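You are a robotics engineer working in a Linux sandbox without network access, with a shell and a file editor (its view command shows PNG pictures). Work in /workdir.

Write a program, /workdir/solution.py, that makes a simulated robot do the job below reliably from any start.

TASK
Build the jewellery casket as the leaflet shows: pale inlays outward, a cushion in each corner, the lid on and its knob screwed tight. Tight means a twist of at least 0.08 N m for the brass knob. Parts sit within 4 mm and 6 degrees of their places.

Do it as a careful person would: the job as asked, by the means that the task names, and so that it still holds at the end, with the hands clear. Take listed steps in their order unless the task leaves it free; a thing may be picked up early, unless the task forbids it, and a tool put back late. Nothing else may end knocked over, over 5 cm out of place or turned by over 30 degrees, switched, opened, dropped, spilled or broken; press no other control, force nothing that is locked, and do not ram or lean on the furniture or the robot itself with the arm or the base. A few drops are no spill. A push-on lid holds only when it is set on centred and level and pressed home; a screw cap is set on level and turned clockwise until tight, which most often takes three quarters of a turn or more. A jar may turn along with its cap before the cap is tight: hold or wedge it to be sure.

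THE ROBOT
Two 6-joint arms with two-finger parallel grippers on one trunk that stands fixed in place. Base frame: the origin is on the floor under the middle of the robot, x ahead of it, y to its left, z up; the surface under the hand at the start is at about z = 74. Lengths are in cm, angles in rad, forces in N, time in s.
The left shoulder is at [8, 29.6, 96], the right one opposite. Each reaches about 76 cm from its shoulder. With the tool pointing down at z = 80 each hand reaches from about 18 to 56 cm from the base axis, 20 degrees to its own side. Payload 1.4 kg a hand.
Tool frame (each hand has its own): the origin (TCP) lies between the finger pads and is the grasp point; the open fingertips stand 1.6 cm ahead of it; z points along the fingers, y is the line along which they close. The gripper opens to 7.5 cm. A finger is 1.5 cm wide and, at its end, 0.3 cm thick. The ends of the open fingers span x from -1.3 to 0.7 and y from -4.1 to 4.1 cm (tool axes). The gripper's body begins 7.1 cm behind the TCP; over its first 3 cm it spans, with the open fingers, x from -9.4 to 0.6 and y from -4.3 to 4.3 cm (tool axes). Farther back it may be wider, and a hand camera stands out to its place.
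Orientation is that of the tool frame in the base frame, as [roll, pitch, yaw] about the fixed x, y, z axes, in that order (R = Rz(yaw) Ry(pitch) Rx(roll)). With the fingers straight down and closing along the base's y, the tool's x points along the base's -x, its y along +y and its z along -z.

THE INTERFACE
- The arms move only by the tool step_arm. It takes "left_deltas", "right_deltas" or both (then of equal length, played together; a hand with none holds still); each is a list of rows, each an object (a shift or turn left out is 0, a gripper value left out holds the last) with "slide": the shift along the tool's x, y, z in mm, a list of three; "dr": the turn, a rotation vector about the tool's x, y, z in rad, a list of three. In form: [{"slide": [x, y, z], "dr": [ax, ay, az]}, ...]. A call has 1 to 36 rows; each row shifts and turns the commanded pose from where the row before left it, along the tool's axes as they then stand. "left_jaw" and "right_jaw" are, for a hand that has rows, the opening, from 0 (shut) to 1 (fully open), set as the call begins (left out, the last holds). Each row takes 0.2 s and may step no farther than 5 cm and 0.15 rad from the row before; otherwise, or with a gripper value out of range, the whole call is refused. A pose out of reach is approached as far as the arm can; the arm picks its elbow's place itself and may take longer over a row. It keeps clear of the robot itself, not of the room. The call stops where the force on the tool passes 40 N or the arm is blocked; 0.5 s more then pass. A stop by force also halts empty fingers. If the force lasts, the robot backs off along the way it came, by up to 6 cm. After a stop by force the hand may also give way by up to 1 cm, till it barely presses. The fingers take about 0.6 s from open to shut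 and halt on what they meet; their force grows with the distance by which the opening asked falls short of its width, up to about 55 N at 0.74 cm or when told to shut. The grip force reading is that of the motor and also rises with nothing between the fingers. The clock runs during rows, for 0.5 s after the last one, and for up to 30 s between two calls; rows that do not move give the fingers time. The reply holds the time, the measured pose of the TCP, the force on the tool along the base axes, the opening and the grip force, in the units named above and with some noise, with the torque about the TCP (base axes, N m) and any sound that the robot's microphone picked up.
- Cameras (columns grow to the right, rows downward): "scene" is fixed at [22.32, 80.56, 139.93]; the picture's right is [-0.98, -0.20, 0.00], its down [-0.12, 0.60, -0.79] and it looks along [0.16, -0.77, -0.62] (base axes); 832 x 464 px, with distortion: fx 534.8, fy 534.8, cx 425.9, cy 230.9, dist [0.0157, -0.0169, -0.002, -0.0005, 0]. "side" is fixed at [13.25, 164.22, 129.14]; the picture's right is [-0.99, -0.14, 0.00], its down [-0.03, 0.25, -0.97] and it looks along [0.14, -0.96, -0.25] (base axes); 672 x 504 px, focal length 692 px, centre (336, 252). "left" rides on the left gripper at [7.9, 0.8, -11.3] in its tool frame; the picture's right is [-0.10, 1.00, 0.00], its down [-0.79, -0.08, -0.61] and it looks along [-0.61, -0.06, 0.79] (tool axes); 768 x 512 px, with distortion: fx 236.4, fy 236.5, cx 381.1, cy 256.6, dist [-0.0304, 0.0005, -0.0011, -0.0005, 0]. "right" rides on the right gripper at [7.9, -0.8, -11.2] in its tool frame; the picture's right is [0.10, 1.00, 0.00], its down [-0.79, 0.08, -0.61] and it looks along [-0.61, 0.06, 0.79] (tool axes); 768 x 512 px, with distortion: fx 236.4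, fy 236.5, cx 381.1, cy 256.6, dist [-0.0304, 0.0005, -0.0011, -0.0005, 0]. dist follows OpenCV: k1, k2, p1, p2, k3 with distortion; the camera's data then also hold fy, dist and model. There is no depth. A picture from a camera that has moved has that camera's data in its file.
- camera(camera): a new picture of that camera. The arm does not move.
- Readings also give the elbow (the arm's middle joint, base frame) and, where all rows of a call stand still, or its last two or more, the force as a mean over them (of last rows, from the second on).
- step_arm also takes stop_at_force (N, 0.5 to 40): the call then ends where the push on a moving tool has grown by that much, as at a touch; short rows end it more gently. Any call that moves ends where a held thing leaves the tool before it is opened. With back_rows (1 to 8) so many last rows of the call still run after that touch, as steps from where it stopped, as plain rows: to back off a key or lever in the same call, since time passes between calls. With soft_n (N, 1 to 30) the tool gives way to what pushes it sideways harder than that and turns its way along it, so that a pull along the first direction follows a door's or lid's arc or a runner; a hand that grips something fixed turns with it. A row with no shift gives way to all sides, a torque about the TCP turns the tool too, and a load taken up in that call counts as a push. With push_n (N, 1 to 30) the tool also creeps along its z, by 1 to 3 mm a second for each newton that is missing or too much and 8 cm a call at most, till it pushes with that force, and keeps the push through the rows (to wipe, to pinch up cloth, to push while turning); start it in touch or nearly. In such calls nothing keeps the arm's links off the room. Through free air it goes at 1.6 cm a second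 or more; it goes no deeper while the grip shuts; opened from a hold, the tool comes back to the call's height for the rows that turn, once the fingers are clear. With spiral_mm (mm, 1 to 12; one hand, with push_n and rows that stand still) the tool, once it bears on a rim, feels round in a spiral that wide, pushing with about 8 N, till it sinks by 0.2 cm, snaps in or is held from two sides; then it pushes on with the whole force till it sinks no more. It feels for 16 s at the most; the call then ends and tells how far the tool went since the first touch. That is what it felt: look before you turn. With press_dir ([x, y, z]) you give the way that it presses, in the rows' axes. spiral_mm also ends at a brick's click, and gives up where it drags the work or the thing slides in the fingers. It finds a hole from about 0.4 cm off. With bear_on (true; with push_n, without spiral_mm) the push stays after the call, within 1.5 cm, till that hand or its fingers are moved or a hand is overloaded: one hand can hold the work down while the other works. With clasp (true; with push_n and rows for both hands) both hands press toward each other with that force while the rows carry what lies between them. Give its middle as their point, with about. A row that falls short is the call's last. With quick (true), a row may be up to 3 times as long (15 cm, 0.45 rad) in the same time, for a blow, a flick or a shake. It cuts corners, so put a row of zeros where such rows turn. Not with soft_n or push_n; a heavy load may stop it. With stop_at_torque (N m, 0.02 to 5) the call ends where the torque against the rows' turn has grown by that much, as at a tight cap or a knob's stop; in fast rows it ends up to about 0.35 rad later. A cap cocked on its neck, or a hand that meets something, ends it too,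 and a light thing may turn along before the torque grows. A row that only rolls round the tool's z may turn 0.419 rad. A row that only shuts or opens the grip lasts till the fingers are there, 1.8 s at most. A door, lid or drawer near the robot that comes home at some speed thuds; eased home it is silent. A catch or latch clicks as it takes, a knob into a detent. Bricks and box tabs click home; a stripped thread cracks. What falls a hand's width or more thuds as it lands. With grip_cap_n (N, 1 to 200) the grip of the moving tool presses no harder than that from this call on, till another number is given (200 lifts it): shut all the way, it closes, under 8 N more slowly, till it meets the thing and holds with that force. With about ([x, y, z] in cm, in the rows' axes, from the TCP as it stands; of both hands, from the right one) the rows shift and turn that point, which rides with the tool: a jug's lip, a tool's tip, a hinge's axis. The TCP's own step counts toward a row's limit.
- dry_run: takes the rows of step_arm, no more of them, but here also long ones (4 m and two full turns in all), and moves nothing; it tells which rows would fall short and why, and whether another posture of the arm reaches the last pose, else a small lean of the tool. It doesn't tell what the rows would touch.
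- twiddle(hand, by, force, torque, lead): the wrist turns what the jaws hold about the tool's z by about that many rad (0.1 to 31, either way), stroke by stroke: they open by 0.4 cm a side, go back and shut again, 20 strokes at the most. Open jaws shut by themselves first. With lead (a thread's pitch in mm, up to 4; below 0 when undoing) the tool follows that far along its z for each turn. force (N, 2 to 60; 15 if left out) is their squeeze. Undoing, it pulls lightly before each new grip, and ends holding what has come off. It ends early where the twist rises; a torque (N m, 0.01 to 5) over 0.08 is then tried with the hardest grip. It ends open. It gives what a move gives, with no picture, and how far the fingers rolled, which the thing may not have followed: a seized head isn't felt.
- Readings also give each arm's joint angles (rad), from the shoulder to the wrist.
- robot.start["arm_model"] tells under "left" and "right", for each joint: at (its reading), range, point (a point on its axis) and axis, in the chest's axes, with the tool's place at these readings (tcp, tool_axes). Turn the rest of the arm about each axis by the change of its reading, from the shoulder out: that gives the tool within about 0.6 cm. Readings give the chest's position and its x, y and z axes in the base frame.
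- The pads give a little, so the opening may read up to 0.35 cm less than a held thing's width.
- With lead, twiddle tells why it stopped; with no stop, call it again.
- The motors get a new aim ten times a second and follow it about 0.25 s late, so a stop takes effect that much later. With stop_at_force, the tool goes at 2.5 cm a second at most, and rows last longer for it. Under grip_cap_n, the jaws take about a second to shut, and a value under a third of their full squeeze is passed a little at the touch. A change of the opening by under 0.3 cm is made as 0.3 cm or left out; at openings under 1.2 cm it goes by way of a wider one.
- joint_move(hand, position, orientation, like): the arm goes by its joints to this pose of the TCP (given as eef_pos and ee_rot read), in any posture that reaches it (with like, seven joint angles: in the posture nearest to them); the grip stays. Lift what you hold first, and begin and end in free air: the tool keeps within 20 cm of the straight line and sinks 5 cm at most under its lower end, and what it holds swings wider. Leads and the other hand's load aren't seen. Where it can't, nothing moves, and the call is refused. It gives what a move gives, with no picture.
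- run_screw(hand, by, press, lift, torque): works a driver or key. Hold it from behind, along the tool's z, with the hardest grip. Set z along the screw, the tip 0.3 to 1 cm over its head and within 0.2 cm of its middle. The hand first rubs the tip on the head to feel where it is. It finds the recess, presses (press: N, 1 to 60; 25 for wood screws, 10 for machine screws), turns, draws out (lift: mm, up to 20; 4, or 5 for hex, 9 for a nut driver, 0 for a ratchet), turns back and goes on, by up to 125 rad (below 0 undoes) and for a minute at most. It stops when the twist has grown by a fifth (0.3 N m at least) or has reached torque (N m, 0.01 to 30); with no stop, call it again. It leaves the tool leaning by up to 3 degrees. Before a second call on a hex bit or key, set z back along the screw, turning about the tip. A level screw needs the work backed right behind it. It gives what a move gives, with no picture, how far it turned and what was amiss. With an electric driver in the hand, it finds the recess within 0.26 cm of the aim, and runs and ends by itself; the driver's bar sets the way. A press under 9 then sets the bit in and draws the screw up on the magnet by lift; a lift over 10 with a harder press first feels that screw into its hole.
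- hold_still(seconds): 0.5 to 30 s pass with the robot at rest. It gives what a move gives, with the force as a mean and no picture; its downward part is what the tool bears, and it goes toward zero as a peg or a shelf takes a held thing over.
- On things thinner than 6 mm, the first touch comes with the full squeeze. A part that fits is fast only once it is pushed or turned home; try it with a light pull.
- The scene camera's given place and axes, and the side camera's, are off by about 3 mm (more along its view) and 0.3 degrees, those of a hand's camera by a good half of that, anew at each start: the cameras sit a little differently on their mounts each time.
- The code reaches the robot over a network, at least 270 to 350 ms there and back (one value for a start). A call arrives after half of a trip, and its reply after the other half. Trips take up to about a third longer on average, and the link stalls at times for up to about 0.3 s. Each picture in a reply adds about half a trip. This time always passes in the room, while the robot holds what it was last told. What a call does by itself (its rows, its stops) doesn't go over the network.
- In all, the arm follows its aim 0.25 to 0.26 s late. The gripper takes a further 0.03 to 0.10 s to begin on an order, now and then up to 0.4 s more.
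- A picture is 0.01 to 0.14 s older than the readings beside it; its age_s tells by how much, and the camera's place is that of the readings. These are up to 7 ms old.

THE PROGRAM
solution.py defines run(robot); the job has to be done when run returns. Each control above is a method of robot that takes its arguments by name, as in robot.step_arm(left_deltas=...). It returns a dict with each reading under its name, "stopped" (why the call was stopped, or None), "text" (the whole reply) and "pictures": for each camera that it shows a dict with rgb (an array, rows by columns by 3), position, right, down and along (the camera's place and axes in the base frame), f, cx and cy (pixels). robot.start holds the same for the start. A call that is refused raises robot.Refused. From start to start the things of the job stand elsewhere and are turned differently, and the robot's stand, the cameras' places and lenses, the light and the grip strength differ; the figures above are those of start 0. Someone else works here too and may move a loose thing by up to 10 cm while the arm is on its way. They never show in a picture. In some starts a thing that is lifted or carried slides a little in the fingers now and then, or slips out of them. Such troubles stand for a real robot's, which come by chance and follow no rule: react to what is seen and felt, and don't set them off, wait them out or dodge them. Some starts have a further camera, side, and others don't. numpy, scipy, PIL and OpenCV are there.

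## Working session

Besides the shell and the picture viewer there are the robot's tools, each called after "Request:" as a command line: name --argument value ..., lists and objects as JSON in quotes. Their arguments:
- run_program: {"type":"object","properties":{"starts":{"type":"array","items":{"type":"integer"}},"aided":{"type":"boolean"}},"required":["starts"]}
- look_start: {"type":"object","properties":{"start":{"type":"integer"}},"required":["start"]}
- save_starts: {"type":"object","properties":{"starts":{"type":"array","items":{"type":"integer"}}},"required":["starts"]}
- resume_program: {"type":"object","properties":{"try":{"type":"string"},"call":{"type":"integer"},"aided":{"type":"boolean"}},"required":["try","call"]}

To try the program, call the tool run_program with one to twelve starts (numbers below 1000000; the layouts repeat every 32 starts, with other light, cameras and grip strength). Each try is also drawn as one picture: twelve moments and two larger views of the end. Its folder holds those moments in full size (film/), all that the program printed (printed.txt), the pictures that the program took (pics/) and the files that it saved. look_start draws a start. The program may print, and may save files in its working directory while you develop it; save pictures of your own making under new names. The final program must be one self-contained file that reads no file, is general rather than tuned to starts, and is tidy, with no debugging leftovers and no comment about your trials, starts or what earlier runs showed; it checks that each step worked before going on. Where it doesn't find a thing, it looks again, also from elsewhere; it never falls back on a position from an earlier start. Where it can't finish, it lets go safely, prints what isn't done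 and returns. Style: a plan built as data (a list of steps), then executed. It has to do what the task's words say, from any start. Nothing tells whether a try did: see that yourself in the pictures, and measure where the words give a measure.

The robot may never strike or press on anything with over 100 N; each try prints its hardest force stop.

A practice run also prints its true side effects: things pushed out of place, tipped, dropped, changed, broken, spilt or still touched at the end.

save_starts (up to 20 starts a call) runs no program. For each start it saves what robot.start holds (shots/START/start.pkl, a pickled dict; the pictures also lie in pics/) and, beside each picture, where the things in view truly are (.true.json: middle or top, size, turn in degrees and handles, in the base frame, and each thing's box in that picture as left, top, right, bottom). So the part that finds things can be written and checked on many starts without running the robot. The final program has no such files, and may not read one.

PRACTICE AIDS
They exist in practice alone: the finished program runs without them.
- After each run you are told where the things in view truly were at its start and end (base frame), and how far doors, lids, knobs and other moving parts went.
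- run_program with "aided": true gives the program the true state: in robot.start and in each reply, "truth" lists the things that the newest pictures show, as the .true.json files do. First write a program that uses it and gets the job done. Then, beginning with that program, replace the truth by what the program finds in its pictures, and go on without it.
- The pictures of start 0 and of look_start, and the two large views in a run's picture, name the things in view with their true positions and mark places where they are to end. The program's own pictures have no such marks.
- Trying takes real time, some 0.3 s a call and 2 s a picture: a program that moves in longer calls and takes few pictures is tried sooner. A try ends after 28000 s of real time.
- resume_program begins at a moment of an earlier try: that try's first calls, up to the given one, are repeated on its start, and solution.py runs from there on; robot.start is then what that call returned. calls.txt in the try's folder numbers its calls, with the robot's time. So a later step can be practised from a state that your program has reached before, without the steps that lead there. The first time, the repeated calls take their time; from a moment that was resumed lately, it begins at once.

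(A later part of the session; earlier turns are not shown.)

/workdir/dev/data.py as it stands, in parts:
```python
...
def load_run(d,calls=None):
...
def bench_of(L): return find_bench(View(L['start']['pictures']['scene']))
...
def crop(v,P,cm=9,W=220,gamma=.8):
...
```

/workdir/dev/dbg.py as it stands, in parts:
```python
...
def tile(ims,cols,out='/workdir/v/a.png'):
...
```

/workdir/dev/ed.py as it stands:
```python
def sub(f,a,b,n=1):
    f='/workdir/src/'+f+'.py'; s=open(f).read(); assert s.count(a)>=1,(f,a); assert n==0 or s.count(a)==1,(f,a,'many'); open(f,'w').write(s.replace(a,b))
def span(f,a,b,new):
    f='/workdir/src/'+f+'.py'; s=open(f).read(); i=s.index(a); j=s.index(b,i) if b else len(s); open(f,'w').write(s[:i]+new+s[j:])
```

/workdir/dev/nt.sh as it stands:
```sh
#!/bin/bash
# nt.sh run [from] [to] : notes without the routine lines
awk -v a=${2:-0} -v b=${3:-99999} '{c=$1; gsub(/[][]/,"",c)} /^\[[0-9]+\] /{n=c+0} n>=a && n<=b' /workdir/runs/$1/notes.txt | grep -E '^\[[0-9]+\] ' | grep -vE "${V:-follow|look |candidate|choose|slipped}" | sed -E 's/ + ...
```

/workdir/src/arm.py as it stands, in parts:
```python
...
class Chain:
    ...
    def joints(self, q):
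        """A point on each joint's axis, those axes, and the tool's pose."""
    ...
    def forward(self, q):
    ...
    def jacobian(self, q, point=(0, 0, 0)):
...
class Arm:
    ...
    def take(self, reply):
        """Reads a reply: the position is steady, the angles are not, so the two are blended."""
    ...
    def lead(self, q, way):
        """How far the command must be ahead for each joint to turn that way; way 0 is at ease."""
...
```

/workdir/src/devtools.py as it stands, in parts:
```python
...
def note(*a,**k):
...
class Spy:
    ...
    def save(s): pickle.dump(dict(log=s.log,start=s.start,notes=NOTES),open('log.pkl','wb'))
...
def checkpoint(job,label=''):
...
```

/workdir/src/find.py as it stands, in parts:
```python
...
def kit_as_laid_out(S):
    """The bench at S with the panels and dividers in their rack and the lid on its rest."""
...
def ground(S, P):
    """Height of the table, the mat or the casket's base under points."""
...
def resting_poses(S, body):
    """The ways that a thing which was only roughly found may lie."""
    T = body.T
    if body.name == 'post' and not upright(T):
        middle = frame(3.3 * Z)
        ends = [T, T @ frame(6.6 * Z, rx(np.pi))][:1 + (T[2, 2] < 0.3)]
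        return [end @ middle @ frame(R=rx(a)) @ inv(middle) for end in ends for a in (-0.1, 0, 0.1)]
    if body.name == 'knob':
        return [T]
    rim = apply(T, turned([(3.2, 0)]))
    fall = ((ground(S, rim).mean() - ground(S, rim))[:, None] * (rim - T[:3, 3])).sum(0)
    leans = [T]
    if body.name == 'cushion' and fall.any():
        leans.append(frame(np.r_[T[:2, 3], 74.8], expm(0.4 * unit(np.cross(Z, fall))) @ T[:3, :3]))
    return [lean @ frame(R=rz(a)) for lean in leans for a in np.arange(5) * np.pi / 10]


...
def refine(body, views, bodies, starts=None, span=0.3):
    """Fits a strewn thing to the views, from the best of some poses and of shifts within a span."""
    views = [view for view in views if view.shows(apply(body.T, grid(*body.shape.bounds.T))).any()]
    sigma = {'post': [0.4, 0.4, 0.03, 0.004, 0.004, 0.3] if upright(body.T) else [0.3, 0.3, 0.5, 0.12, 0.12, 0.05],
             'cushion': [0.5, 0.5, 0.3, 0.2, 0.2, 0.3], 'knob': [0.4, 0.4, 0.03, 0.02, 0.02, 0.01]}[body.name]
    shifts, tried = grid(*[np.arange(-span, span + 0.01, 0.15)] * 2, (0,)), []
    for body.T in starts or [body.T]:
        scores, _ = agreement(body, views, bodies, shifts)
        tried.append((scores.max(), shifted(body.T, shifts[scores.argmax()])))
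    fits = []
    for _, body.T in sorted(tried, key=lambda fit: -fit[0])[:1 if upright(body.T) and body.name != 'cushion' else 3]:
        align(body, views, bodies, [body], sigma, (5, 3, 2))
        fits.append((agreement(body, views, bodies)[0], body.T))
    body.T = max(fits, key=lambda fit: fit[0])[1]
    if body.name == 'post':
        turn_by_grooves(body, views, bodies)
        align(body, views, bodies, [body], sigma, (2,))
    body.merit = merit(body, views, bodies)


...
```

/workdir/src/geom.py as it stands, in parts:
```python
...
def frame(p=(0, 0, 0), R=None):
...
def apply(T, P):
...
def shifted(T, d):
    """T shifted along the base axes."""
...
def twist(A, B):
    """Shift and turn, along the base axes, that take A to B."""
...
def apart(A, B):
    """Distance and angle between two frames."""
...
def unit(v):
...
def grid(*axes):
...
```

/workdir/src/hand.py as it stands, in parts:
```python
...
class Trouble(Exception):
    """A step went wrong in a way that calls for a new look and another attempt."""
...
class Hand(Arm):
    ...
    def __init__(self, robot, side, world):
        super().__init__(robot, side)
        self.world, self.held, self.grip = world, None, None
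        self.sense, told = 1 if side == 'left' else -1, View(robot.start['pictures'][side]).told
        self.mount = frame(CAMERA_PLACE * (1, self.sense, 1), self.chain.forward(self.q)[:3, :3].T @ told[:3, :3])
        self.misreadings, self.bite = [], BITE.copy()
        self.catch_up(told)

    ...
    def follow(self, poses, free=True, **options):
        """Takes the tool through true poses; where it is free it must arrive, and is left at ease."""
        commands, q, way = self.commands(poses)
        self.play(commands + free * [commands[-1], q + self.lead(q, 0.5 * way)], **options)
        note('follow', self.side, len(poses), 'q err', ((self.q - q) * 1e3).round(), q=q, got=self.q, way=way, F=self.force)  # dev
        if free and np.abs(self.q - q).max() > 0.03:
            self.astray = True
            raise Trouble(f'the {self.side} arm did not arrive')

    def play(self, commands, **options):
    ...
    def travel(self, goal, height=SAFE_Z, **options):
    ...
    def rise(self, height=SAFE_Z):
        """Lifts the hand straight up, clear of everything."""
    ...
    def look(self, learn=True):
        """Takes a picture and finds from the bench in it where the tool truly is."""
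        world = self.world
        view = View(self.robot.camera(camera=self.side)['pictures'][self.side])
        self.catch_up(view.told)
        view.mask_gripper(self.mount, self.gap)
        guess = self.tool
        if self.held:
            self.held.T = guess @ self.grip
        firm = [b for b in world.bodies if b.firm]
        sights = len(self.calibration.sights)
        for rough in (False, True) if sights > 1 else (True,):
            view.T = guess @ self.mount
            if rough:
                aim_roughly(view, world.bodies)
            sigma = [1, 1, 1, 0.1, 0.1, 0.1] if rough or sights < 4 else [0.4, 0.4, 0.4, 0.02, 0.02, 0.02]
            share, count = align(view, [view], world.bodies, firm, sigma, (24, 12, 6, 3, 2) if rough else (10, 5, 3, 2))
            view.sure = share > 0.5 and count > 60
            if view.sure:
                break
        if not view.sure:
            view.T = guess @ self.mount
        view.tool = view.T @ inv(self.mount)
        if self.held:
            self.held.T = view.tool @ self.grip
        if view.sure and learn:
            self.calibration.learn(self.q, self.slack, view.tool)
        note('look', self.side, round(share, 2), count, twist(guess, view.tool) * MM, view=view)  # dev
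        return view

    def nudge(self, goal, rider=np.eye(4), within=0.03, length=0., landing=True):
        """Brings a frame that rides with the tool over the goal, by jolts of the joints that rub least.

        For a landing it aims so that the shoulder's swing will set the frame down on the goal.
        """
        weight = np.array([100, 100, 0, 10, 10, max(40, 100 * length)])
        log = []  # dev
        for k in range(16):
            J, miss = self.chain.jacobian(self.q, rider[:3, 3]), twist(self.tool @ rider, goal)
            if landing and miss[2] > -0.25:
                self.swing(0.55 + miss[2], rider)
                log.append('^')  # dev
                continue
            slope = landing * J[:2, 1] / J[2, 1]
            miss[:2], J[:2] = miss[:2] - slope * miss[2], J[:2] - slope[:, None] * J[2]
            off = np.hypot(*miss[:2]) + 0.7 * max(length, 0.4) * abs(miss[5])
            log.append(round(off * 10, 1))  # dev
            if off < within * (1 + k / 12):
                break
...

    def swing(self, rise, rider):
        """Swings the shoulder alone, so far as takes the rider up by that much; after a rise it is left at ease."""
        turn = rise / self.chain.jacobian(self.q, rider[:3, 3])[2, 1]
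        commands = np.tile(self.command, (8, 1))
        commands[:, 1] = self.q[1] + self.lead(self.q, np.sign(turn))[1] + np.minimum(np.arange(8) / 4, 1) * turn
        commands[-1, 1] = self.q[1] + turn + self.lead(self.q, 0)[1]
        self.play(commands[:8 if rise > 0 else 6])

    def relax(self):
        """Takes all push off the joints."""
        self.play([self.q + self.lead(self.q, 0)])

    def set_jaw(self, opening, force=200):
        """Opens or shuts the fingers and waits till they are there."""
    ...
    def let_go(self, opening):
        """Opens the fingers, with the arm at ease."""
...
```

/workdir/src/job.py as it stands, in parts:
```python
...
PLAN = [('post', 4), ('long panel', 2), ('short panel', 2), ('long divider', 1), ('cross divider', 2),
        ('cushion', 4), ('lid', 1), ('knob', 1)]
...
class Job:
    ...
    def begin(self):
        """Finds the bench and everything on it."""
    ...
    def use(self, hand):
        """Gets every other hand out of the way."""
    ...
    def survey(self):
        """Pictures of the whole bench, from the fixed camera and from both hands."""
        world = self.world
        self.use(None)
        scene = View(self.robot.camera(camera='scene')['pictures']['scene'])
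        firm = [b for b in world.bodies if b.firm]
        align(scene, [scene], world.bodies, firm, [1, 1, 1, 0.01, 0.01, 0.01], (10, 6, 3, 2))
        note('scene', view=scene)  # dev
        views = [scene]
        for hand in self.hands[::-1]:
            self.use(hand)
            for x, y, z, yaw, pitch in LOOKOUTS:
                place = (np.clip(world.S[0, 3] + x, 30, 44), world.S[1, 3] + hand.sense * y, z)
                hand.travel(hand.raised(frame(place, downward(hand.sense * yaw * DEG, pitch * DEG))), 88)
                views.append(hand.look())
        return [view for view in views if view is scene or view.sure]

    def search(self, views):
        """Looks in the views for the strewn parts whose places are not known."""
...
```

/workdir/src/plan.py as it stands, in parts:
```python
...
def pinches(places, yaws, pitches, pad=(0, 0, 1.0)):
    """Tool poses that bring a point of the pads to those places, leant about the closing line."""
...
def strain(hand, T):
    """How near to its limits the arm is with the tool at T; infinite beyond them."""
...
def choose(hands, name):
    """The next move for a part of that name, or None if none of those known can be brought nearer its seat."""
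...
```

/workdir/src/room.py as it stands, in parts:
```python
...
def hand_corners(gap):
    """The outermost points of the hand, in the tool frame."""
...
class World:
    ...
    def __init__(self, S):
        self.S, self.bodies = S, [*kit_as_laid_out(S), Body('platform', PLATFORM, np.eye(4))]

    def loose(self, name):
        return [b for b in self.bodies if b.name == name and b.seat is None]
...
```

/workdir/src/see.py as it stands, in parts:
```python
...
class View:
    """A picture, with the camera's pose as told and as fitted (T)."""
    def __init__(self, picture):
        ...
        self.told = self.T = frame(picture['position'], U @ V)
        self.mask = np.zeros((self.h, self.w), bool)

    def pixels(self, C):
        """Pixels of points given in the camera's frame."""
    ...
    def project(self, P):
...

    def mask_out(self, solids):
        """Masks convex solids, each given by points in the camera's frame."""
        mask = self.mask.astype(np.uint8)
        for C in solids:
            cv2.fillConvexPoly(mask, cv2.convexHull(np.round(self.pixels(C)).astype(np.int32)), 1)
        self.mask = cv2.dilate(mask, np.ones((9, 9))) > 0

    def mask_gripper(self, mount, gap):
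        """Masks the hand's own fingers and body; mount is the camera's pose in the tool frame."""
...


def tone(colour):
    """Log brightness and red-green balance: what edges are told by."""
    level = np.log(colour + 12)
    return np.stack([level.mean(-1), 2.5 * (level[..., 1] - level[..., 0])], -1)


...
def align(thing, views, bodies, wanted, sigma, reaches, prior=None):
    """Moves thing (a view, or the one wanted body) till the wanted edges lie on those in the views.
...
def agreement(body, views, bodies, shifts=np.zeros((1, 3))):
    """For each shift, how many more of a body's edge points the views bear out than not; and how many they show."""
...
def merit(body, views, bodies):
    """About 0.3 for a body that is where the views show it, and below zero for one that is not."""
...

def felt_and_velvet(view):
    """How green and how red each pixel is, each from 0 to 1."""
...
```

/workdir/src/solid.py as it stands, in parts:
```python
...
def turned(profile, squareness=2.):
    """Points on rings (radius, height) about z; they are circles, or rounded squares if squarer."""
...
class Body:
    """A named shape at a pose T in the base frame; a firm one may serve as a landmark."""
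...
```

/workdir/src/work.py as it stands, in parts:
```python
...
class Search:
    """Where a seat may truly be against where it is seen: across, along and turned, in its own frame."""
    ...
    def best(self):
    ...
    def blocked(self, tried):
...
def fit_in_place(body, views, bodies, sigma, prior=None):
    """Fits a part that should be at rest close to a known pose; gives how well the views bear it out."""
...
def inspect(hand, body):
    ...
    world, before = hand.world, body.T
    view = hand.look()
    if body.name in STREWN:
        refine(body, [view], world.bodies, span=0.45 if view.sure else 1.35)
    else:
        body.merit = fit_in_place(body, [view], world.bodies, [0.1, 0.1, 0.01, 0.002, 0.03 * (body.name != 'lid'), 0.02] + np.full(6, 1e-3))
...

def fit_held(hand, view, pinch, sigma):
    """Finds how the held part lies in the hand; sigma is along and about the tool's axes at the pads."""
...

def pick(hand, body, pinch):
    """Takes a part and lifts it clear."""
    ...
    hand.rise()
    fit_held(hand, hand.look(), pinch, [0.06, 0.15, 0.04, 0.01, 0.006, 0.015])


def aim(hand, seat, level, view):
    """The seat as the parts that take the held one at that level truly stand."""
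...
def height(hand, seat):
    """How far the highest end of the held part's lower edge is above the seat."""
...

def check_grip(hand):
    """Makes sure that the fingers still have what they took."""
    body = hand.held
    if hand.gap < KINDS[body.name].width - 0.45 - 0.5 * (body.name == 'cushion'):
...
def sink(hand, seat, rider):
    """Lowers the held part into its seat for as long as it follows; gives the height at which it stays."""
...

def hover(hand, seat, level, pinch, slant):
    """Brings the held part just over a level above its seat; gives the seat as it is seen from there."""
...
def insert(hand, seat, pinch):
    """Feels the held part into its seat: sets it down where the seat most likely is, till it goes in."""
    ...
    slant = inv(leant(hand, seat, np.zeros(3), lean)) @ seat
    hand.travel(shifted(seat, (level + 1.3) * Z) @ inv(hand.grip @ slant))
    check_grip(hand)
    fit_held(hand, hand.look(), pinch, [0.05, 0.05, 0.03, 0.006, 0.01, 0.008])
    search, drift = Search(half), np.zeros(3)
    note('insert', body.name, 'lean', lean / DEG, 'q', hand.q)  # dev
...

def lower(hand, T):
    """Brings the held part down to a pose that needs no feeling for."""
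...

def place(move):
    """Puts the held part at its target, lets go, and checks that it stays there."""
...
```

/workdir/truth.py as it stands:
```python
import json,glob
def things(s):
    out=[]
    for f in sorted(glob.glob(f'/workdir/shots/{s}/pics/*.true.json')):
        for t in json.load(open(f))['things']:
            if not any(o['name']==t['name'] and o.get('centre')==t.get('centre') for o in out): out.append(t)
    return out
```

```bash
cd /workdir/dev; python - <<'E'
from ed import *
# --- see: solids of the gripper, shared by both kinds of view
span('see',"    def mask_gripper(","\n\ndef tone","")
sub('see',"""        self.mask = cv2.dilate(mask, np.ones((9, 9))) > 0

""","""        self.mask = cv2.dilate(mask, np.ones((margin, margin))) > 0
""")
sub('see',"""    def mask_out(self, solids):
        \"\"\"Masks convex solids, each given by points in the camera's frame.\"\"\"
        mask = self.mask.astype(np.uint8)
        for C in solids:
            cv2.fillConvexPoly(mask, cv2.convexHull(np.round(self.pixels(C)).astype(np.int32)), 1)""",
"""    def mask_out(self, solids, margin):
        \"\"\"Masks convex solids, each given by its corners.\"\"\"
        mask = self.mask.astype(np.uint8)
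        for P in solids:
            cv2.fillConvexPoly(mask, cv2.convexHull(np.round(self.project(P)).astype(np.int32)), 1)""")
sub('see',"""def tone(colour):""",'''def gripper_solids(gap):
    """The corners of the convex pieces of the fingers and the gripper's body, in the tool frame."""
    solids = [grid((-9, 1.0), (-5, 5), (-7.5, -5.7)), grid((-8, 0.8), (-3.6, 3.6), (-13, -7))]
    for side in (-1, 1):
        rings = [grid(s[1:3], side * (gap / 2 + s[3:]), s[:1]) for s in FINGER]
        solids += [np.vstack(pair) for pair in zip(rings, rings[1:])]
    return solids


def tone(colour):''')
sub('see',"""def felt_and_velvet(""",'''def best_fit(body, views, bodies, starts, shifts, sigma, tries=3):
    """Fits a body from the most promising of some poses, each tried with all the shifts; gives its merit."""
    tried, fits = [], []
    for body.T in starts:
        scores, _ = agreement(body, views, bodies, shifts)
        tried.append((scores.max(), shifted(body.T, shifts[scores.argmax()])))
    for _, body.T in sorted(tried, key=lambda fit: -fit[0])[:tries]:
        align(body, views, bodies, [body], sigma, (5, 3, 2))
        fits.append((agreement(body, views, bodies)[0], body.T))
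    body.T = max(fits, key=lambda fit: fit[0])[1]
    return merit(body, views, bodies)


def felt_and_velvet(''')
span('find',"    shifts, tried = grid(*[np.arange(-span","    if body.name == 'post':\n        turn_by","""    best_fit(body, views, bodies, starts or [body.T], grid(*[np.arange(-span, span + 0.01, 0.15)] * 2, (0,)), sigma)
""")
span('find',"    if body.name == 'knob':\n        return [T]","    fall = (","""    rim = apply(T, turned([(3.2, 0)]))
    if body.name != 'cushion':
        return [frame((*T[:2, 3], z), T[:3, :3]) @ frame(R=rz(a)) for z in set(ground(S, rim[:, :] * 0.5 + T[:3, 3] * 0.5))
                for a in (np.arange(4) * np.pi / 8 if body.name == 'post' else (0,))]
""")
sub('find',"rim[:, :] * 0.5 + T[:3, 3] * 0.5","(rim + T[:3, 3]) / 2")
sub('find',"if body.name == 'cushion' and fall.any():","if fall.any():")
# --- hand
sub('hand',"""        view.mask_gripper(self.mount, self.gap)
        guess = self.tool
""","""        guess = self.tool
        view.T = guess @ self.mount
        view.mask_out([apply(guess, P) for P in gripper_solids(self.gap)], 9)
""")
sub('hand',"self.misreadings, self.bite = [], BITE.copy()","self.misreadings, self.bite, self.stickiness = [], BITE.copy(), 0.004\n        world.hands.append(self)")
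sub('room',"        self.S, self.bodies = S, [*kit_as_laid_out(S), Body('platform', PLATFORM, np.eye(4))]\n","        self.S, self.bodies = S, [*kit_as_laid_out(S), Body('platform', PLATFORM, np.eye(4))]\n        self.hands, self.scene = [], None\n")
sub('hand',"    def nudge(",'''    def solids(self):
        """The corners of the convex pieces of the whole arm."""
        points, ball = self.chain.joints(self.q)[0], 4.2 * unit(grid(*[(-1, 0, 1)] * 3))
        links = [np.vstack([a + ball, b + ball]) for a, b in zip(points[1:4], points[2:5])]
        return links + [apply(self.tool, P) for P in gripper_solids(self.gap) + [grid(*bounds.T) for bounds in HOUSING[1:]]]

    def overview(self):
        """A picture from the fixed camera, with both arms masked."""
        world = self.world
        view = View(self.robot.camera(camera='scene')['pictures']['scene'])
        view.T = view.told if world.scene is None else world.scene
        view.mask_out([P for hand in world.hands for P in hand.solids()], 3)
        if world.scene is None:
            firm = [b for b in world.bodies if b.firm]
            align(view, [view], world.bodies, firm, [1, 1, 1, 0.01, 0.01, 0.01], (10, 6, 3, 2))
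            world.scene = view.T
        note('scene', view=view)  # dev
        return view

    def nudge(''')
span('hand',"    def swing(","    def relax(",'''    def swing(self, rise, rider):
        """Swings the shoulder alone, so far as takes the rider up by that much; after a rise it is left at ease."""
        turn, before = rise / self.chain.jacobian(self.q, rider[:3, 3])[2, 1], self.q[1]
        commands = np.tile(self.command, (8, 1))
        commands[:, 1] = before + self.lead(self.q, np.sign(turn))[1] + np.minimum(np.arange(8) / 4, 1) * turn
        commands[:, 1] -= self.stickiness * (rise > 0)
        commands[-1, 1] = before + turn + self.lead(self.q, 0)[1]
        self.play(commands[:8 if rise > 0 else 6])
        if rise > 0:
            self.stickiness = np.clip(self.stickiness + 0.4 * (self.q[1] - before - turn), -0.004, 0.02)

''')
sub('hand',"self.swing(0.55 + miss[2], rider)","self.swing(0.65 + miss[2], rider)")
sub('hand',"""        if free and np.abs(self.q - q).max() > 0.03:""","""        if free and (np.array(apart(self.chain.forward(self.q), self.chain.forward(q))) > (1.8, 0.06)).any():""")
span('job',"        world = self.world\n        self.use(None)","        for hand in self.hands[::-1]","""        world = self.world
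        self.use(None)
        views = [self.hands[0].overview()]
""")
sub('job',"return [view for view in views if view is scene or view.sure]","return [view for view in views if view.sure]")
sub('see',"self.mask = np.zeros((self.h, self.w), bool)","self.mask, self.sure = np.zeros((self.h, self.w), bool), True")
# --- work
span('work',"def fit_held(","def pick(",'''def fit_held(hand, pinch, sigma):
    """Looks how the held part lies in the hand; sigma is along and about the tool's axes at the pads."""
    check_grip(hand)
    body, bodies, views = hand.held, hand.world.bodies, [hand.look(), hand.overview()]
    tool, pad = views[0].tool, inv(hand.grip) @ PAD
    R = pad[:3, :3]
    root = np.block([[R, np.cross(pad[:3, 3], R.T).T], [np.zeros((3, 3)), R]])
    worth, near = fit_in_place(body, views, bodies, root * sigma), body.T
    starts = [tool @ PAD @ frame(R=ry(a * DEG)) @ inv(PAD) @ inv(tool) @ near for a in range(-24, 25, 4)]
    slides = grid(np.arange(-0.9, 1, 0.15), (0,), np.arange(-1.5, 1.6, 0.15)) @ tool[:3, :3].T
    wide = best_fit(body, views, bodies, starts, slides, root * [0.15, 0.05, 0.15, 0.01, 0.04, 0.01])
    note('held', worth, wide, twist(hand.grip @ pad, inv(tool) @ near @ pad) * MM, 'wide', twist(inv(tool) @ near @ pad, inv(tool) @ body.T @ pad) * MM)  # dev
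    if wide < worth + 0.06:
        body.T = near
    else: note('EVENT', 'slid', worth, wide, twist(inv(tool) @ near @ pad, inv(tool) @ body.T @ pad) * MM)  # dev
    note('heldpose', body=body)  # dev
    hand.grip = inv(tool) @ body.T
    return views


''')
sub('work',"fit_held(hand, hand.look(), pinch, [0.06, 0.15, 0.04, 0.01, 0.006, 0.015])","fit_held(hand, pinch, [0.1, 0.15, 0.08, 0.01, 0.01, 0.015])")
sub('work',"""        view = hand.look()
        fit_held(hand, view, pinch, [0.04, 0.04, 0.02, 0.004, 0.006, 0.004])
        target = aim(hand, seat, level, view)
        if apart(hand.held.T @ slant, shifted(target, level * Z))[0] < 1.0:""","""        target = aim(hand, seat, level, fit_held(hand, pinch, [0.06, 0.06, 0.05, 0.006, 0.01, 0.008]))
        if apart(hand.held.T @ slant, shifted(target, level * Z))[0] < 1.5:""")
sub('work',"""    check_grip(hand)
    fit_held(hand, hand.look(), pinch, [0.05, 0.05, 0.03, 0.006, 0.01, 0.008])
""","""    fit_held(hand, pinch, [0.06, 0.06, 0.05, 0.006, 0.01, 0.008])
""")
sub('work',"def aim(hand, seat, level, view):","def aim(hand, seat, level, views):")
sub('work',"""        if view.sure:
            fit_in_place(host, [view], world.bodies,""","""        if views[0].sure:
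            fit_in_place(host, views, world.bodies,""")
sub('work',"(level + 1.3) * Z) @ inv(hand.grip @ slant))","(level + 1.6) * Z) @ inv(hand.grip @ slant))")
sub('work',"def fit_held(hand, pinch, sigma)","def fit_held(hand, sigma)")
sub('work',"fit_held(hand, pinch, ","fit_held(hand, ",0)
sub('work',"def hover(hand, seat, level, pinch, slant)","def hover(hand, seat, level, slant)")
sub('work',"hover(hand, seat, level, pinch, slant)","hover(hand, seat, level, slant)")
span('work',"    search, drift = Search(half)","def lower(",'''    search, drift, target, misfits = Search(half), np.zeros(3), None, 0
    note('insert', body.name, 'lean', lean / DEG, 'q', hand.q)  # dev
    for attempt in range(40):
        if target is None or attempt % 6 == 0:
            target = hover(hand, seat, level, slant)
        entry, rider, wish = shifted(target, level * Z), hand.grip @ slant, search.best()
        x, y, yaw = wish - drift
        hand.nudge(entry @ frame((x, y, 0), rz(yaw)), rider, 0.03 + 0.002 * half[1], half[1])
        hand.swing(-height(hand, entry) - 0.7, rider)
        check_grip(hand)
        read = twist(np.eye(4), inv(entry) @ hand.tool @ rider)  # dev
        view = hand.look(learn=False)
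        landed = twist(np.eye(4), inv(entry) @ view.tool @ rider)
        note('landed', 'wish', wish * (10, 10, 57), 'seen', landed * MM, 'read', read[:3] * 10, body=body)  # dev
        left = sink(hand, target, rider) if landed[2] < -0.25 else level + landed[2]
        if landed[2] < -0.25: note('sunk', attempt, left * 10, twist(np.eye(4), inv(target) @ body.T) * MM, body=body)  # dev
        if left < 0.15 or lean > 0 and left < level - 0.45:
            return left
        if abs(left - level) > 0.35:
            hand.go(shifted(hand.tool, max(level + 0.8 - left, 0.6) * Z), step=0.3, free=False)
            target, misfits = None, misfits + 1
            if misfits > 4:
                break
        search.blocked(landed[[0, 1, 5]])
        drift += (landed[[0, 1, 5]] - wish).clip(-0.15, 0.15) / min(attempt + 2, 4)
    raise Trouble(f'the {body.name} does not go in')


''')
sub('work',"""    check_grip(hand)
    hand.look()
    hand.go(shifted(T, 0.5 * Z)""","""    fit_held(hand, [0.06, 0.06, 0.05, 0.006, 0.01, 0.008])
    hand.go(shifted(T, 0.5 * Z)""")
span('work',"def place(",None,'''def settle(hand, body, target):
    """Looks where a part that was let go at a target has come to rest; tells whether it is there."""
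    world, views = hand.world, [hand.look(), hand.overview()]
    body.T = target
    worth, near = fit_in_place(body, views, world.bodies, [0.15, 0.15, 0.02, 0.005, 0.005, 0.05]), body.T
    shifts = grid(*[np.arange(-0.3, 0.31, 0.15)] * 2, np.arange(0.3, KINDS[body.name].gates[0][0] + 0.4, 0.15))
    high = best_fit(body, views, world.bodies, [target], shifts, [0.15, 0.15, 0.15, 0.03, 0.03, 0.05])
    note('left', body.name, worth, agreement(body, views, world.bodies)[1], twist(target, near) * MM, 'high', high, twist(target, body.T) * MM)  # dev
    if high < worth + 0.06 or body.T[2, 3] < target[2, 3] + 0.25:
        body.T = near
    note('leftpose', body=body)  # dev
    return body.T is near


def place(move):
    """Puts the held part at its target, lets go, and checks that it stays there."""
    hand, body, target = move.hand, move.body, move.target
    kind, left = KINDS[body.name], 0
    if not move.final:
        lower(hand, shifted(target, -0.1 * Z))
    elif body.name == 'cushion':
        tool = target @ inv(hand.grip)
        lower(hand, shifted(target, (RIM_Z - 0.1 - apply(tool, hand_corners(hand.gap))[:, 2].min()) * Z))
    else:
        left = insert(hand, target, move.pinch)
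    if left > 0.15:
        # The board leans in the mouth of its grooves: pushed upright between loose fingers, it slides down.
        across, sine = target[:3, 0], abs(body.T[:3, 2] @ target[:3, 0])
        way = across * ((target[:3, 3] - apply(hand.tool, PAD[:3, 3])) @ across)
        hand.let_go(kind.width + 0.45 + 1.7 * sine)
        hand.go(shifted(hand.tool, way + 0.3 * unit(way)), step=0.15)
        hand.set_jaw(kind.opening)
    else:
        hand.let_go(kind.opening - 0.7 * move.final)
    hand.rise(SAFE_Z + 0.5)
    if not settle(hand, body, target):
        raise Trouble(f'the {body.name} has not gone all the way down')
    if move.final:
        body.seat = target
''')
E
grep -n "mask_gripper\|mask_out" ../src/*.py ../t*.py *.py | grep -v "^../src/hand\|^../src/see"; cat ../t4.py
```

```text
../t1.py:8:    a.take(e['r']); v=View(e['pic']); mount=inv(a.read)@v.told; v.mask_gripper(mount,a.gap); t=time.time()
rig.py:31:        a=s.arm[h]; v=View(s.robot.camera(camera=h)['pictures'][h]); m=s.mount[h]; q=a.chain.inverse(v.told@inv(m)); late=(q-a.q)*1e3; a.slack=np.clip(a.slack+(q-a.q)/BACKLASH,-1,1); a.q=q; v.mask_gripper(m,a.gap); v.T=a.tool@m; T0=a.tool; n=len(a.calibration.sights)
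import sys; sys.path.insert(0,'dev')
from data import *
for d in sys.argv[1:]:
    s=int(d.split('start')[1]); L=load_run(d,lambda c:c<31 if d[:3]<'011' else c<21); S=bench_of(L); W=World(S); t=time.time(); V=L['views']; tr=true_loose(s,S)
    kinds=(('cushion',CUSHION,4),('knob',KNOB,1),('post',POST,4))
    if os.path.exists(f'v/pre_{d}.pkl') and not os.environ.get('ALL'): W.bodies+=[Body(n,dict(leaflet=LEAFLET,cushion=CUSHION,knob=KNOB)[n],T) for n,T in pickle.load(open(f'v/pre_{d}.pkl','rb'))]; kinds=kinds[2:]
    else: W.bodies.append(find_leaflet(S,V,W.bodies))
    for name,shape,n in kinds:
        t=time.time(); line=d+' '+name; NOTES.clear()
        for b in find_loose(S,V,W.bodies,name,shape,n):
            W.bodies.append(b); mid=b.middle()
            if name=='knob': line+=f' {b.merit:.2f}'; continue
            k,T,tt=min([x for x in tr if x[0]==name],key=lambda x:np.linalg.norm(x[1][:3,3]-mid)); per=360 if name=='post' else 90; e=np.linalg.norm(mid-T[:3,3])*10
            line+=f" | {b.merit:.2f} "+(f"{e:.1f}mm y{((heading(b.T)-heading(T))/DEG+per/2)%per-per/2:.0f}"+(f" t{np.arccos(b.T[2,2].clip(-1,1))/DEG:.0f}/{tt['tilt']}" if tt['tilt'] or b.T[2,2]<.99 else '')+(f" m{b.margin:.1f}" if name=='post' else '') if e<50 else f"X{apply(inv(S),mid)[:2].round()}")
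        print(line,f'{time.time()-t:.0f}s',' '.join(f'{a[2]:.2f}/{a[3]:.2f}' for _,a,_ in NOTES),flush=True)
```

```bash
cd /workdir; cat > solution.py <<'E'
import sys,os; sys.path.insert(0,'/workdir/src'); from job import *
import job as J
N=int(os.getcwd().split('start')[-1])
PLAN[:]=PLAN[:7]
def knob_test(robot):
    robot=Spy(robot); job=Job(robot)
    try:
        job.begin(); W=job.world; lid=W.loose('lid')[0]; lid.seat=lid.T
        K=KINDS['knob']; K.seats=[frame(np.array(LID_REST)+LID_TOP*Z)]; K.pinches=pinches([1.85*Z],ROUND,[0],(0,0,1.1))
        checkpoint(job,'knob')
        m=choose(job.hands,'knob'); h=m.hand; job.use(h); pick(h,m.body,m.pinch); seat=m.target
        h.travel(shifted(seat,2.3*Z)@inv(h.grip)); fit_held(h,[0.06, 0.06, 0.05, 0.006, 0.01, 0.008])
        t=hover(h,seat,0.72,np.eye(4)); h.nudge(shifted(t,.72*Z),h.grip,.03); checkpoint(job,'over')
        for d in (0.7,):
            h.swing(-height(h,t)-0.3,h.grip); v=h.look(learn=False); note('landed',twist(t,h.held.T)*MM,h.force,body=h.held)
        for k in range(5):
            r=robot.twiddle(hand=h.side,by=3.0,force=15,torque=0.1,lead=1.0); h.take(r); note('tw',r['text'].split('\n')[0][:300],r['stopped'],h.gap,r[h.side+'_torque'])
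            v=h.look(learn=False); note('tool',twist(t,h.held.T)*MM,body=h.held); h.overview()
    except Exception:
        import traceback; note('CRASH', traceback.format_exc().replace('\n', ' | ')[-700:])
    finally: robot.save()
if N>=1000: run=knob_test
E
python -c "print(1024%32,1048%32)"
```

```text
0 24
```

Request:
run_program --starts '[1024,1048]'

```text
start 1024: the program ran to its end; ended at 272 s after 74 calls; force stops 0; side effects: jc knob is still touched; picture: runs/022_start1024/film.png
truly, at the start (base frame, cm): corner post middle [40.5, 25.8, 78.2], turned 7.0 degrees; corner post middle [26.6, 26.7, 78.2], turned -94.0 degrees; corner post middle [22.3, 26.8, 77.1], turned -10.0 degrees; corner post middle [23.7, -16.6, 77.1], turned -48.0 degrees; long side panel middle [53.4, 34.5, 77.6], turned -90.0 degrees; long side panel middle [49.1, 34.5, 77.6], turned -90.0 degrees; short end panel middle [44.8, 34.5, 77.6], turned -90.0 degrees; short end panel middle [40.5, 34.5, 77.6], turned -90.0 degrees; long divider middle [36.2, 34.5, 76.8], turned -90.0 degrees; cross divider middle [31.9, 34.5, 76.8], turned -90.0 degrees; cross divider middle [27.6, 34.5, 76.8], turned -90.0 degrees; red velvet cushion middle [37.4, -18.9, 76.5], turned 177.0 degrees; red velvet cushion middle [28.7, -28.7, 76.0], turned 53.0 degrees; red velvet cushion middle [25.0, -7.8, 76.5], turned 69.0 degrees; red velvet cushion middle [23.4, 8.8, 76.2], turned 131.0 degrees; casket lid middle [48.7, -15.0, 77.5], turned -90.0 degrees
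truly, at the end (base frame, cm): corner post middle [40.5, 25.8, 78.2], turned 7.0 degrees; corner post middle [26.6, 26.7, 78.2], turned -94.0 degrees; corner post middle [22.3, 26.8, 77.1], turned -10.0 degrees; corner post middle [23.7, -16.6, 77.1], turned -48.0 degrees; long side panel middle [53.4, 34.5, 77.6], turned -90.0 degrees; long side panel middle [49.1, 34.5, 77.6], turned -90.0 degrees; short end panel middle [44.8, 34.5, 77.6], turned -90.0 degrees; short end panel middle [40.5, 34.5, 77.6], turned -90.0 degrees; long divider middle [36.2, 34.5, 76.8], turned -90.0 degrees; cross divider middle [31.9, 34.5, 76.8], turned -90.0 degrees; cross divider middle [27.6, 34.5, 76.8], turned -90.0 degrees; red velvet cushion middle [37.4, -18.9, 76.5], turned 177.0 degrees; red velvet cushion middle [28.7, -28.7, 76.0], turned 53.0 degrees; red velvet cushion middle [25.0, -7.8, 76.5], turned 69.0 degrees; red velvet cushion middle [23.4, 8.8, 76.1], turned 132.0 degrees; casket lid middle [48.7, -15.0, 77.5], turned -90.0 degrees

start 1048: the program ran to its end; ended at 214 s after 81 calls; force stops 0; side effects: none; picture: runs/022_start1048/film.png
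truly, at the start (base frame, cm): corner post middle [24.7, -0.4, 78.2], turned -163.0 degrees; corner post middle [18.0, -0.1, 77.1], turned -57.0 degrees; corner post middle [25.9, -12.9, 78.2], turned 175.0 degrees; corner post middle [28.8, 24.4, 78.2], turned -178.0 degrees; long side panel middle [48.4, 34.5, 77.6], turned -90.0 degrees; long side panel middle [44.1, 34.5, 77.6], turned -90.0 degrees; short end panel middle [39.8, 34.5, 77.6], turned -90.0 degrees; short end panel middle [35.5, 34.5, 77.6], turned -90.0 degrees; long divider middle [31.2, 34.5, 76.8], turned -90.0 degrees; cross divider middle [26.9, 34.5, 76.8], turned -90.0 degrees; cross divider middle [22.6, 34.5, 76.8], turned -90.0 degrees; red velvet cushion middle [21.0, -26.3, 76.5], turned 148.0 degrees; red velvet cushion middle [28.9, -29.4, 75.4], turned -115.0 degrees; red velvet cushion middle [19.6, 5.0, 76.5], turned 91.0 degrees; red velvet cushion middle [18.5, -6.3, 76.2], turned -155.0 degrees; casket lid middle [43.7, -15.0, 77.5], turned -90.0 degrees
truly, at the end (base frame, cm): corner post middle [24.7, -0.4, 78.2], turned -162.0 degrees; corner post middle [18.0, -0.1, 77.1], turned -57.0 degrees; corner post middle [25.9, -12.9, 78.2], turned 175.0 degrees; corner post middle [28.8, 24.4, 78.2], turned -178.0 degrees; long side panel middle [48.4, 34.5, 77.6], turned -90.0 degrees; long side panel middle [44.1, 34.5, 77.6], turned -90.0 degrees; short end panel middle [39.8, 34.5, 77.6], turned -90.0 degrees; short end panel middle [35.5, 34.5, 77.6], turned -90.0 degrees; long divider middle [31.2, 34.5, 76.8], turned -90.0 degrees; cross divider middle [26.9, 34.5, 76.8], turned -90.0 degrees; cross divider middle [22.6, 34.5, 76.8], turned -90.0 degrees; red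 velvet cushion middle [21.0, -26.3, 76.5], turned 148.0 degrees; red velvet cushion middle [28.9, -29.4, 75.4], turned -115.0 degrees; red velvet cushion middle [19.6, 5.0, 76.5], turned 91.0 degrees; red velvet cushion middle [18.5, -6.3, 76.2], turned -155.0 degrees; casket lid middle [43.7, -15.0, 77.5], turned -90.0 degrees
```

```bash
cd /workdir; for s in 1024 1048; do W=330 dev/nt.sh 022_start$s 30 | grep -v 'heldpose\|scene'; done
```

```text
[31] CHECKPOINT knob
[35] inspect knob 0.303 0 29 [0.09 -0.44 -0. 0.03 0.04 -0.]
[38] inspect knob 0.204 0 29 [0.28 -0.02 -0. 0.05 0.06 0.]
[40] nudged 0.2 hover 1.492
[42] jaw 0 20 -> 2.38 16.6
[48] held 0.144 0.179 [-0.14 -0.31 -0.08 0. -0. 0.] wide [7.39 -0.02 -14.87 -0.01 24.39 0.]
[52] held 0.179 0.224 [-0.03 -0.03 -0.03 0. -0.01 -0.] wide [-3.41 -0.01 2.79 0. -16.06 -0.]
[56] held 0.177 0.225 [0.02 -0.04 -0.01 0. -0. -0.] wide [-2.36 -0.02 4.96 0. -19.94 0.]
[56] aim lid [-0.03 -0.] 0.0
[57] nudged 1.6 0.2 hover 4.309
[57] CHECKPOINT over
[59] landed [-2.29 2.41 0.18 1.33 1.28 -0.08] [-5.3 5.4 3.7]
[60] TEXT ['fingers rolled: 1.972', 'strokes: 5', 'stopped: the arm has no room for the strokes']
[60] tw time_s: 160.2 the arm has no room for the strokes 2.38 [-0.01, 0.05, 0.23]
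[61] tool [-0.27 10.32 -13.12 -0.33 5.65 -128.81]
[63] TEXT ['fingers rolled: 0.052', 'strokes: 3', 'stopped: the arm has no room for the strokes']
[63] tw time_s: 185.5 the arm has no room for the strokes 2.38 [0.01, 0.11, 0.2]
[64] tool [-1.25 13.28 -12.73 0.16 6.75 -128.91]
[66] TEXT ['fingers rolled: 0.052', 'strokes: 3', 'stopped: the arm has no room for the strokes']
[66] tw time_s: 212.2 the arm has no room for the strokes 2.38 [0.0, 0.08, 0.24]
[67] tool [-0.15 16.51 -12.27 1.56 7.81 -129.14]
[69] TEXT ['fingers rolled: 0.052', 'strokes: 3', 'stopped: the arm has no room for the strokes']
[69] tw time_s: 237.3 the arm has no room for the strokes 2.38 [0.04, 0.09, 0.23]
[70] tool [-0.57 23.47 -12.21 3.11 9.64 -129.31]
[72] TEXT ['fingers rolled: 0.052', 'strokes: 3', 'stopped: the arm has no room for the strokes']
[72] tw time_s: 270.1 the arm has no room for the strokes 2.46 [-0.05, 0.04, 0.24]
[73] tool [-2.51 33.18 -9.91 4.7 10.95 -129.43]
[31] CHECKPOINT knob
[37] inspect knob 0.311 0 30 [0.31 0.42 0. 0.04 0.02 -0.]
[40] inspect knob 0.244 0 30 [-0.49 0.01 -0. 0.06 -0.04 -0.]
[43] nudged 1.5 0.1 hover 0.538
[45] jaw 0 20 -> 2.38 19.9
[51] held 0.083 0.175 [-0.03 0.75 -0.03 -0.01 -0. 0.] wide [1.86 -0. -5.71 -0. 16.19 0.]
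[51] EVENT slid 0.083 0.175 [1.86 -0. -5.71 -0. 16.19 0.]
[55] held -0.111 -0.01 [0.07 0.07 0.04 -0. -0. 0.] wide [0.09 -0. 13.53 -0. 11.94 0.]
[55] EVENT slid -0.111 -0.01 [0.09 -0. 13.53 -0. 11.94 0.]
[59] held 0.061 -0.011 [-0.12 0.02 -0.05 0. -0.03 -0.] wide [-4.96 0.02 -7.76 0.01 16. -0.01]
[59] aim lid [-0.01 0.01] 0.0
[64] nudged 1.0 1.2 0.9 0.9 0.6 0.4 hover 3.724
[64] CHECKPOINT over
[66] landed [-2.85 -1.31 2.08 -1.19 1.58 0.14] [-0.4 1.2 4.5]
[67] TEXT ['fingers rolled: 0.07', 'strokes: 1', 'stopped: the grip shut on nothing']
[67] tw time_s: 196.9 the grip shut on nothing 0.0 [0.02, 0.03, 0.06]
[68] tool [-10.23 -8.12 17.07 -2.75 31.95 -56.57]
[70] TEXT ['fingers rolled: 0.0', 'strokes: 0', 'stopped: the jaws are shut, and hold nothing']
[70] tw time_s: 200.8 the jaws are shut, and hold nothing 0.0 [-0.03, 0.07, 0.01]
[71] tool [-10.29 -8.01 17.03 -2.77 31.96 -56.56]
[73] TEXT ['fingers rolled: 0.0', 'strokes: 0', 'stopped: the jaws are shut, and hold nothing']
[73] tw time_s: 204.6 the jaws are shut, and hold nothing 0.0 [-0.03, 0.05, 0.03]
[74] tool [-10.4 -7.91 16.89 -2.79 31.98 -56.55]
[76] TEXT ['fingers rolled: 0.0', 'strokes: 0', 'stopped: the jaws are shut, and hold nothing']
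[76] tw time_s: 208.4 the jaws are shut, and hold nothing 0.0 [0.0, 0.06, 0.0]
[77] tool [-10.5 -7.85 16.85 -2.8 31.97 -56.54]
[79] TEXT ['fingers rolled: 0.0', 'strokes: 0', 'stopped: the jaws are shut, and hold nothing']
[79] tw time_s: 212.2 the jaws are shut, and hold nothing 0.0 [-0.02, 0.01, 0.03]
[80] tool [-10.53 -7.78 16.71 -2.81 31.99 -56.53]
```

```bash
cd /workdir/dev; python - <<'E'
from data import *
out=[]
for run,calls,P in(('022_start1024',(47,59,61,73),(49.1,-14.5,79)),('022_start1048',(50,58,66,68),(44,-14.5,79))):
    L=load_run(run); 
    for c in calls:
        v=min([v for v in L['views'] if v.w>800 or True],key=lambda v:(abs(v.call-c),v.w)); im=v.rgb[150:290,305:445] if v.w<800 else None
        im=cv2.resize((255*(im/255)**.7).astype(np.uint8)[...,::-1],(330,330),interpolation=cv2.INTER_CUBIC); cv2.putText(im,str(v.call),(3,14),0,.5,(255,255,255)); out.append(im)
    S=bench_of(L)
    for v in [v for v in L['views'] if v.w>800][3:7]: im=crop(v,apply(S,np.array(LID_REST)+2*Z),14,330); cv2.putText(im,str(v.call),(3,14),0,.5,(255,255,255)); out.append(im)
tile(out,4)
E
```

```text
(no output)
```

View /workdir/v/a.png

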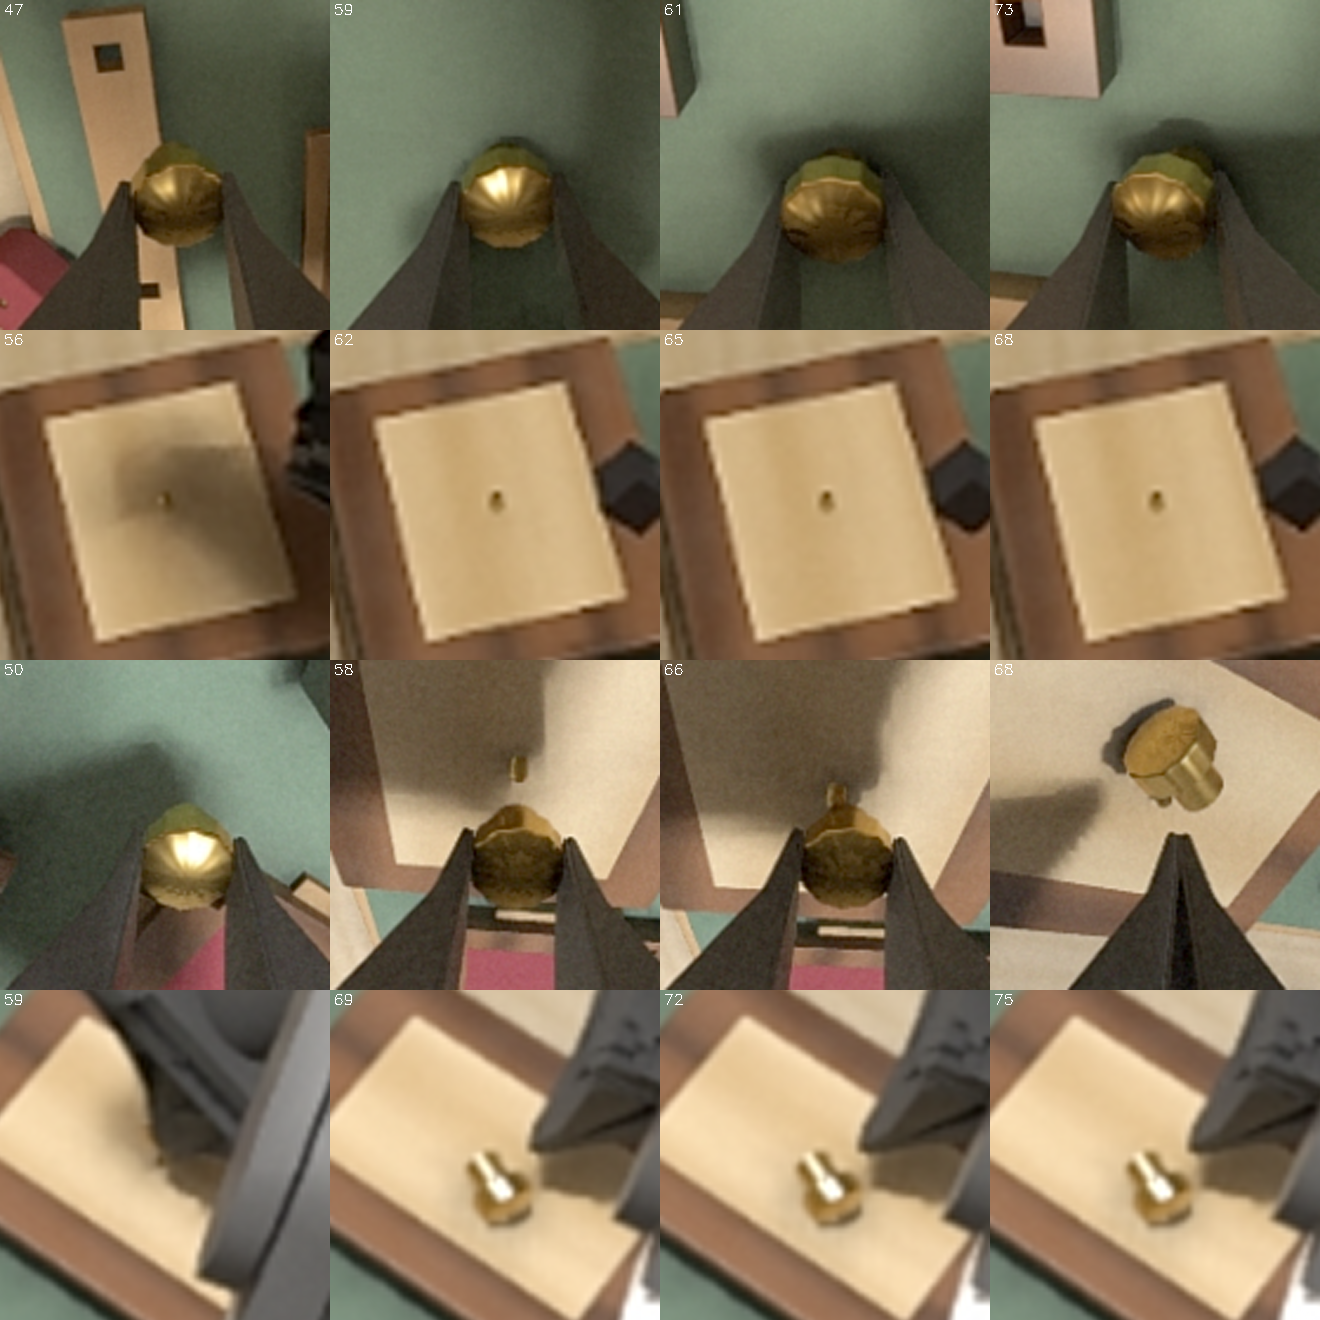

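```bash
cd /workdir/dev; python - <<'E'
from ed import *
span('work',"    starts = [tool @ PAD @ frame(R=ry","    wide = best_fit",'''    rounded = body.shape.skin is not None
    starts = [tool @ PAD @ frame(R=ry(a * DEG)) @ inv(PAD) @ inv(tool) @ near for a in ((0,) if rounded else range(-24, 25, 4))]
    slides = grid(np.arange(-0.9, 1, 0.15), (0,), np.arange(-1.5, 1.6, 0.15)) @ tool[:3, :3].T
    slides = slides[np.hypot(*slides.T[:2]) < 0.2] if rounded else slides
''')
sub('work',"root * [0.15, 0.05, 0.15, 0.01, 0.04, 0.01])","root * [0.15, 0.05, 0.15, 0.01, 0.04 - 0.03 * rounded, 0.01])")
sub('work',"if wide < worth + 0.06:\n        body.T = near\n    else","if wide < max(worth + 0.08, 0.16):\n        body.T = near\n    else")
E
cd ..; cat > solution.py <<'E'
import sys,os; sys.path.insert(0,'/workdir/src'); from job import *
N=int(os.getcwd().split('start')[-1])
PLAN[:]=PLAN[:7]
def knob_test(robot):
    robot=Spy(robot); job=Job(robot)
    try:
        job.begin(); W=job.world; lid=W.loose('lid')[0]; lid.seat=lid.T
        K=KINDS['knob']; K.seats=[frame(np.array(LID_REST)+LID_TOP*Z)]
        while True:
            m=choose(job.hands,'knob'); h=m.hand; job.use(h); pick(h,m.body,m.pinch); seat=m.target
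            if m.final: break
            place(m)
        h.travel(shifted(seat,2.3*Z)@inv(h.grip)); fit_held(h,[0.06, 0.06, 0.05, 0.006, 0.01, 0.008])
        t=hover(h,seat,0.72,np.eye(4)); h.nudge(shifted(t,.72*Z),h.grip,.03); checkpoint(job,'over')
        h.swing(-height(h,t)-0.1,h.grip); v=h.look(learn=False); note('landed',twist(t,h.held.T)*MM,h.force,body=h.held); h.overview()
        K0=frame((*t[:2,3],h.held.T[2,3]),t[:3,:3]); grip=h.grip
        def at(a,dz=0): return K0@frame(dz*Z,rz(a*DEG))@inv(grip)
        ok=[a for a in range(-120,121,15) if strain(h,at(a))<3]; note('range',ok); lo,hi=max(min(ok),-60),min(max(ok),60)
        now=0
        for k in range(14):
            h.set_jaw(0,10 if k<10 else 10+8*(k-9)); g=[h.gap]; lag=[]
            for a in range(now-15,lo-1,-15):
                h.follow([at(x,-0.25) for x in np.arange(a+12,a-1,-3)],free=False); g.append(h.gap); lag.append(round((h.command-h.q)[5]*1e3)); lag.append(h.reply[h.side+'_torque'][2])
            v=h.look(learn=False); note('stroke',k,g,lag,twist(at(lo),v.tool)*MM,body=h.held); h.overview()
            h.relax(); h.set_jaw(3.3); now=lo+30*((hi-lo)//30); h.follow([at(x) for x in np.arange(lo+6,now+1,6)]); v=h.look(); note('open',twist(at(now),v.tool)*MM,body=h.held)
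    except Exception:
        import traceback; note('CRASH', traceback.format_exc().replace('\n', ' | ')[-700:])
    finally: robot.save()
if N>=1000: run=knob_test
E
```

```text
(no output)
```

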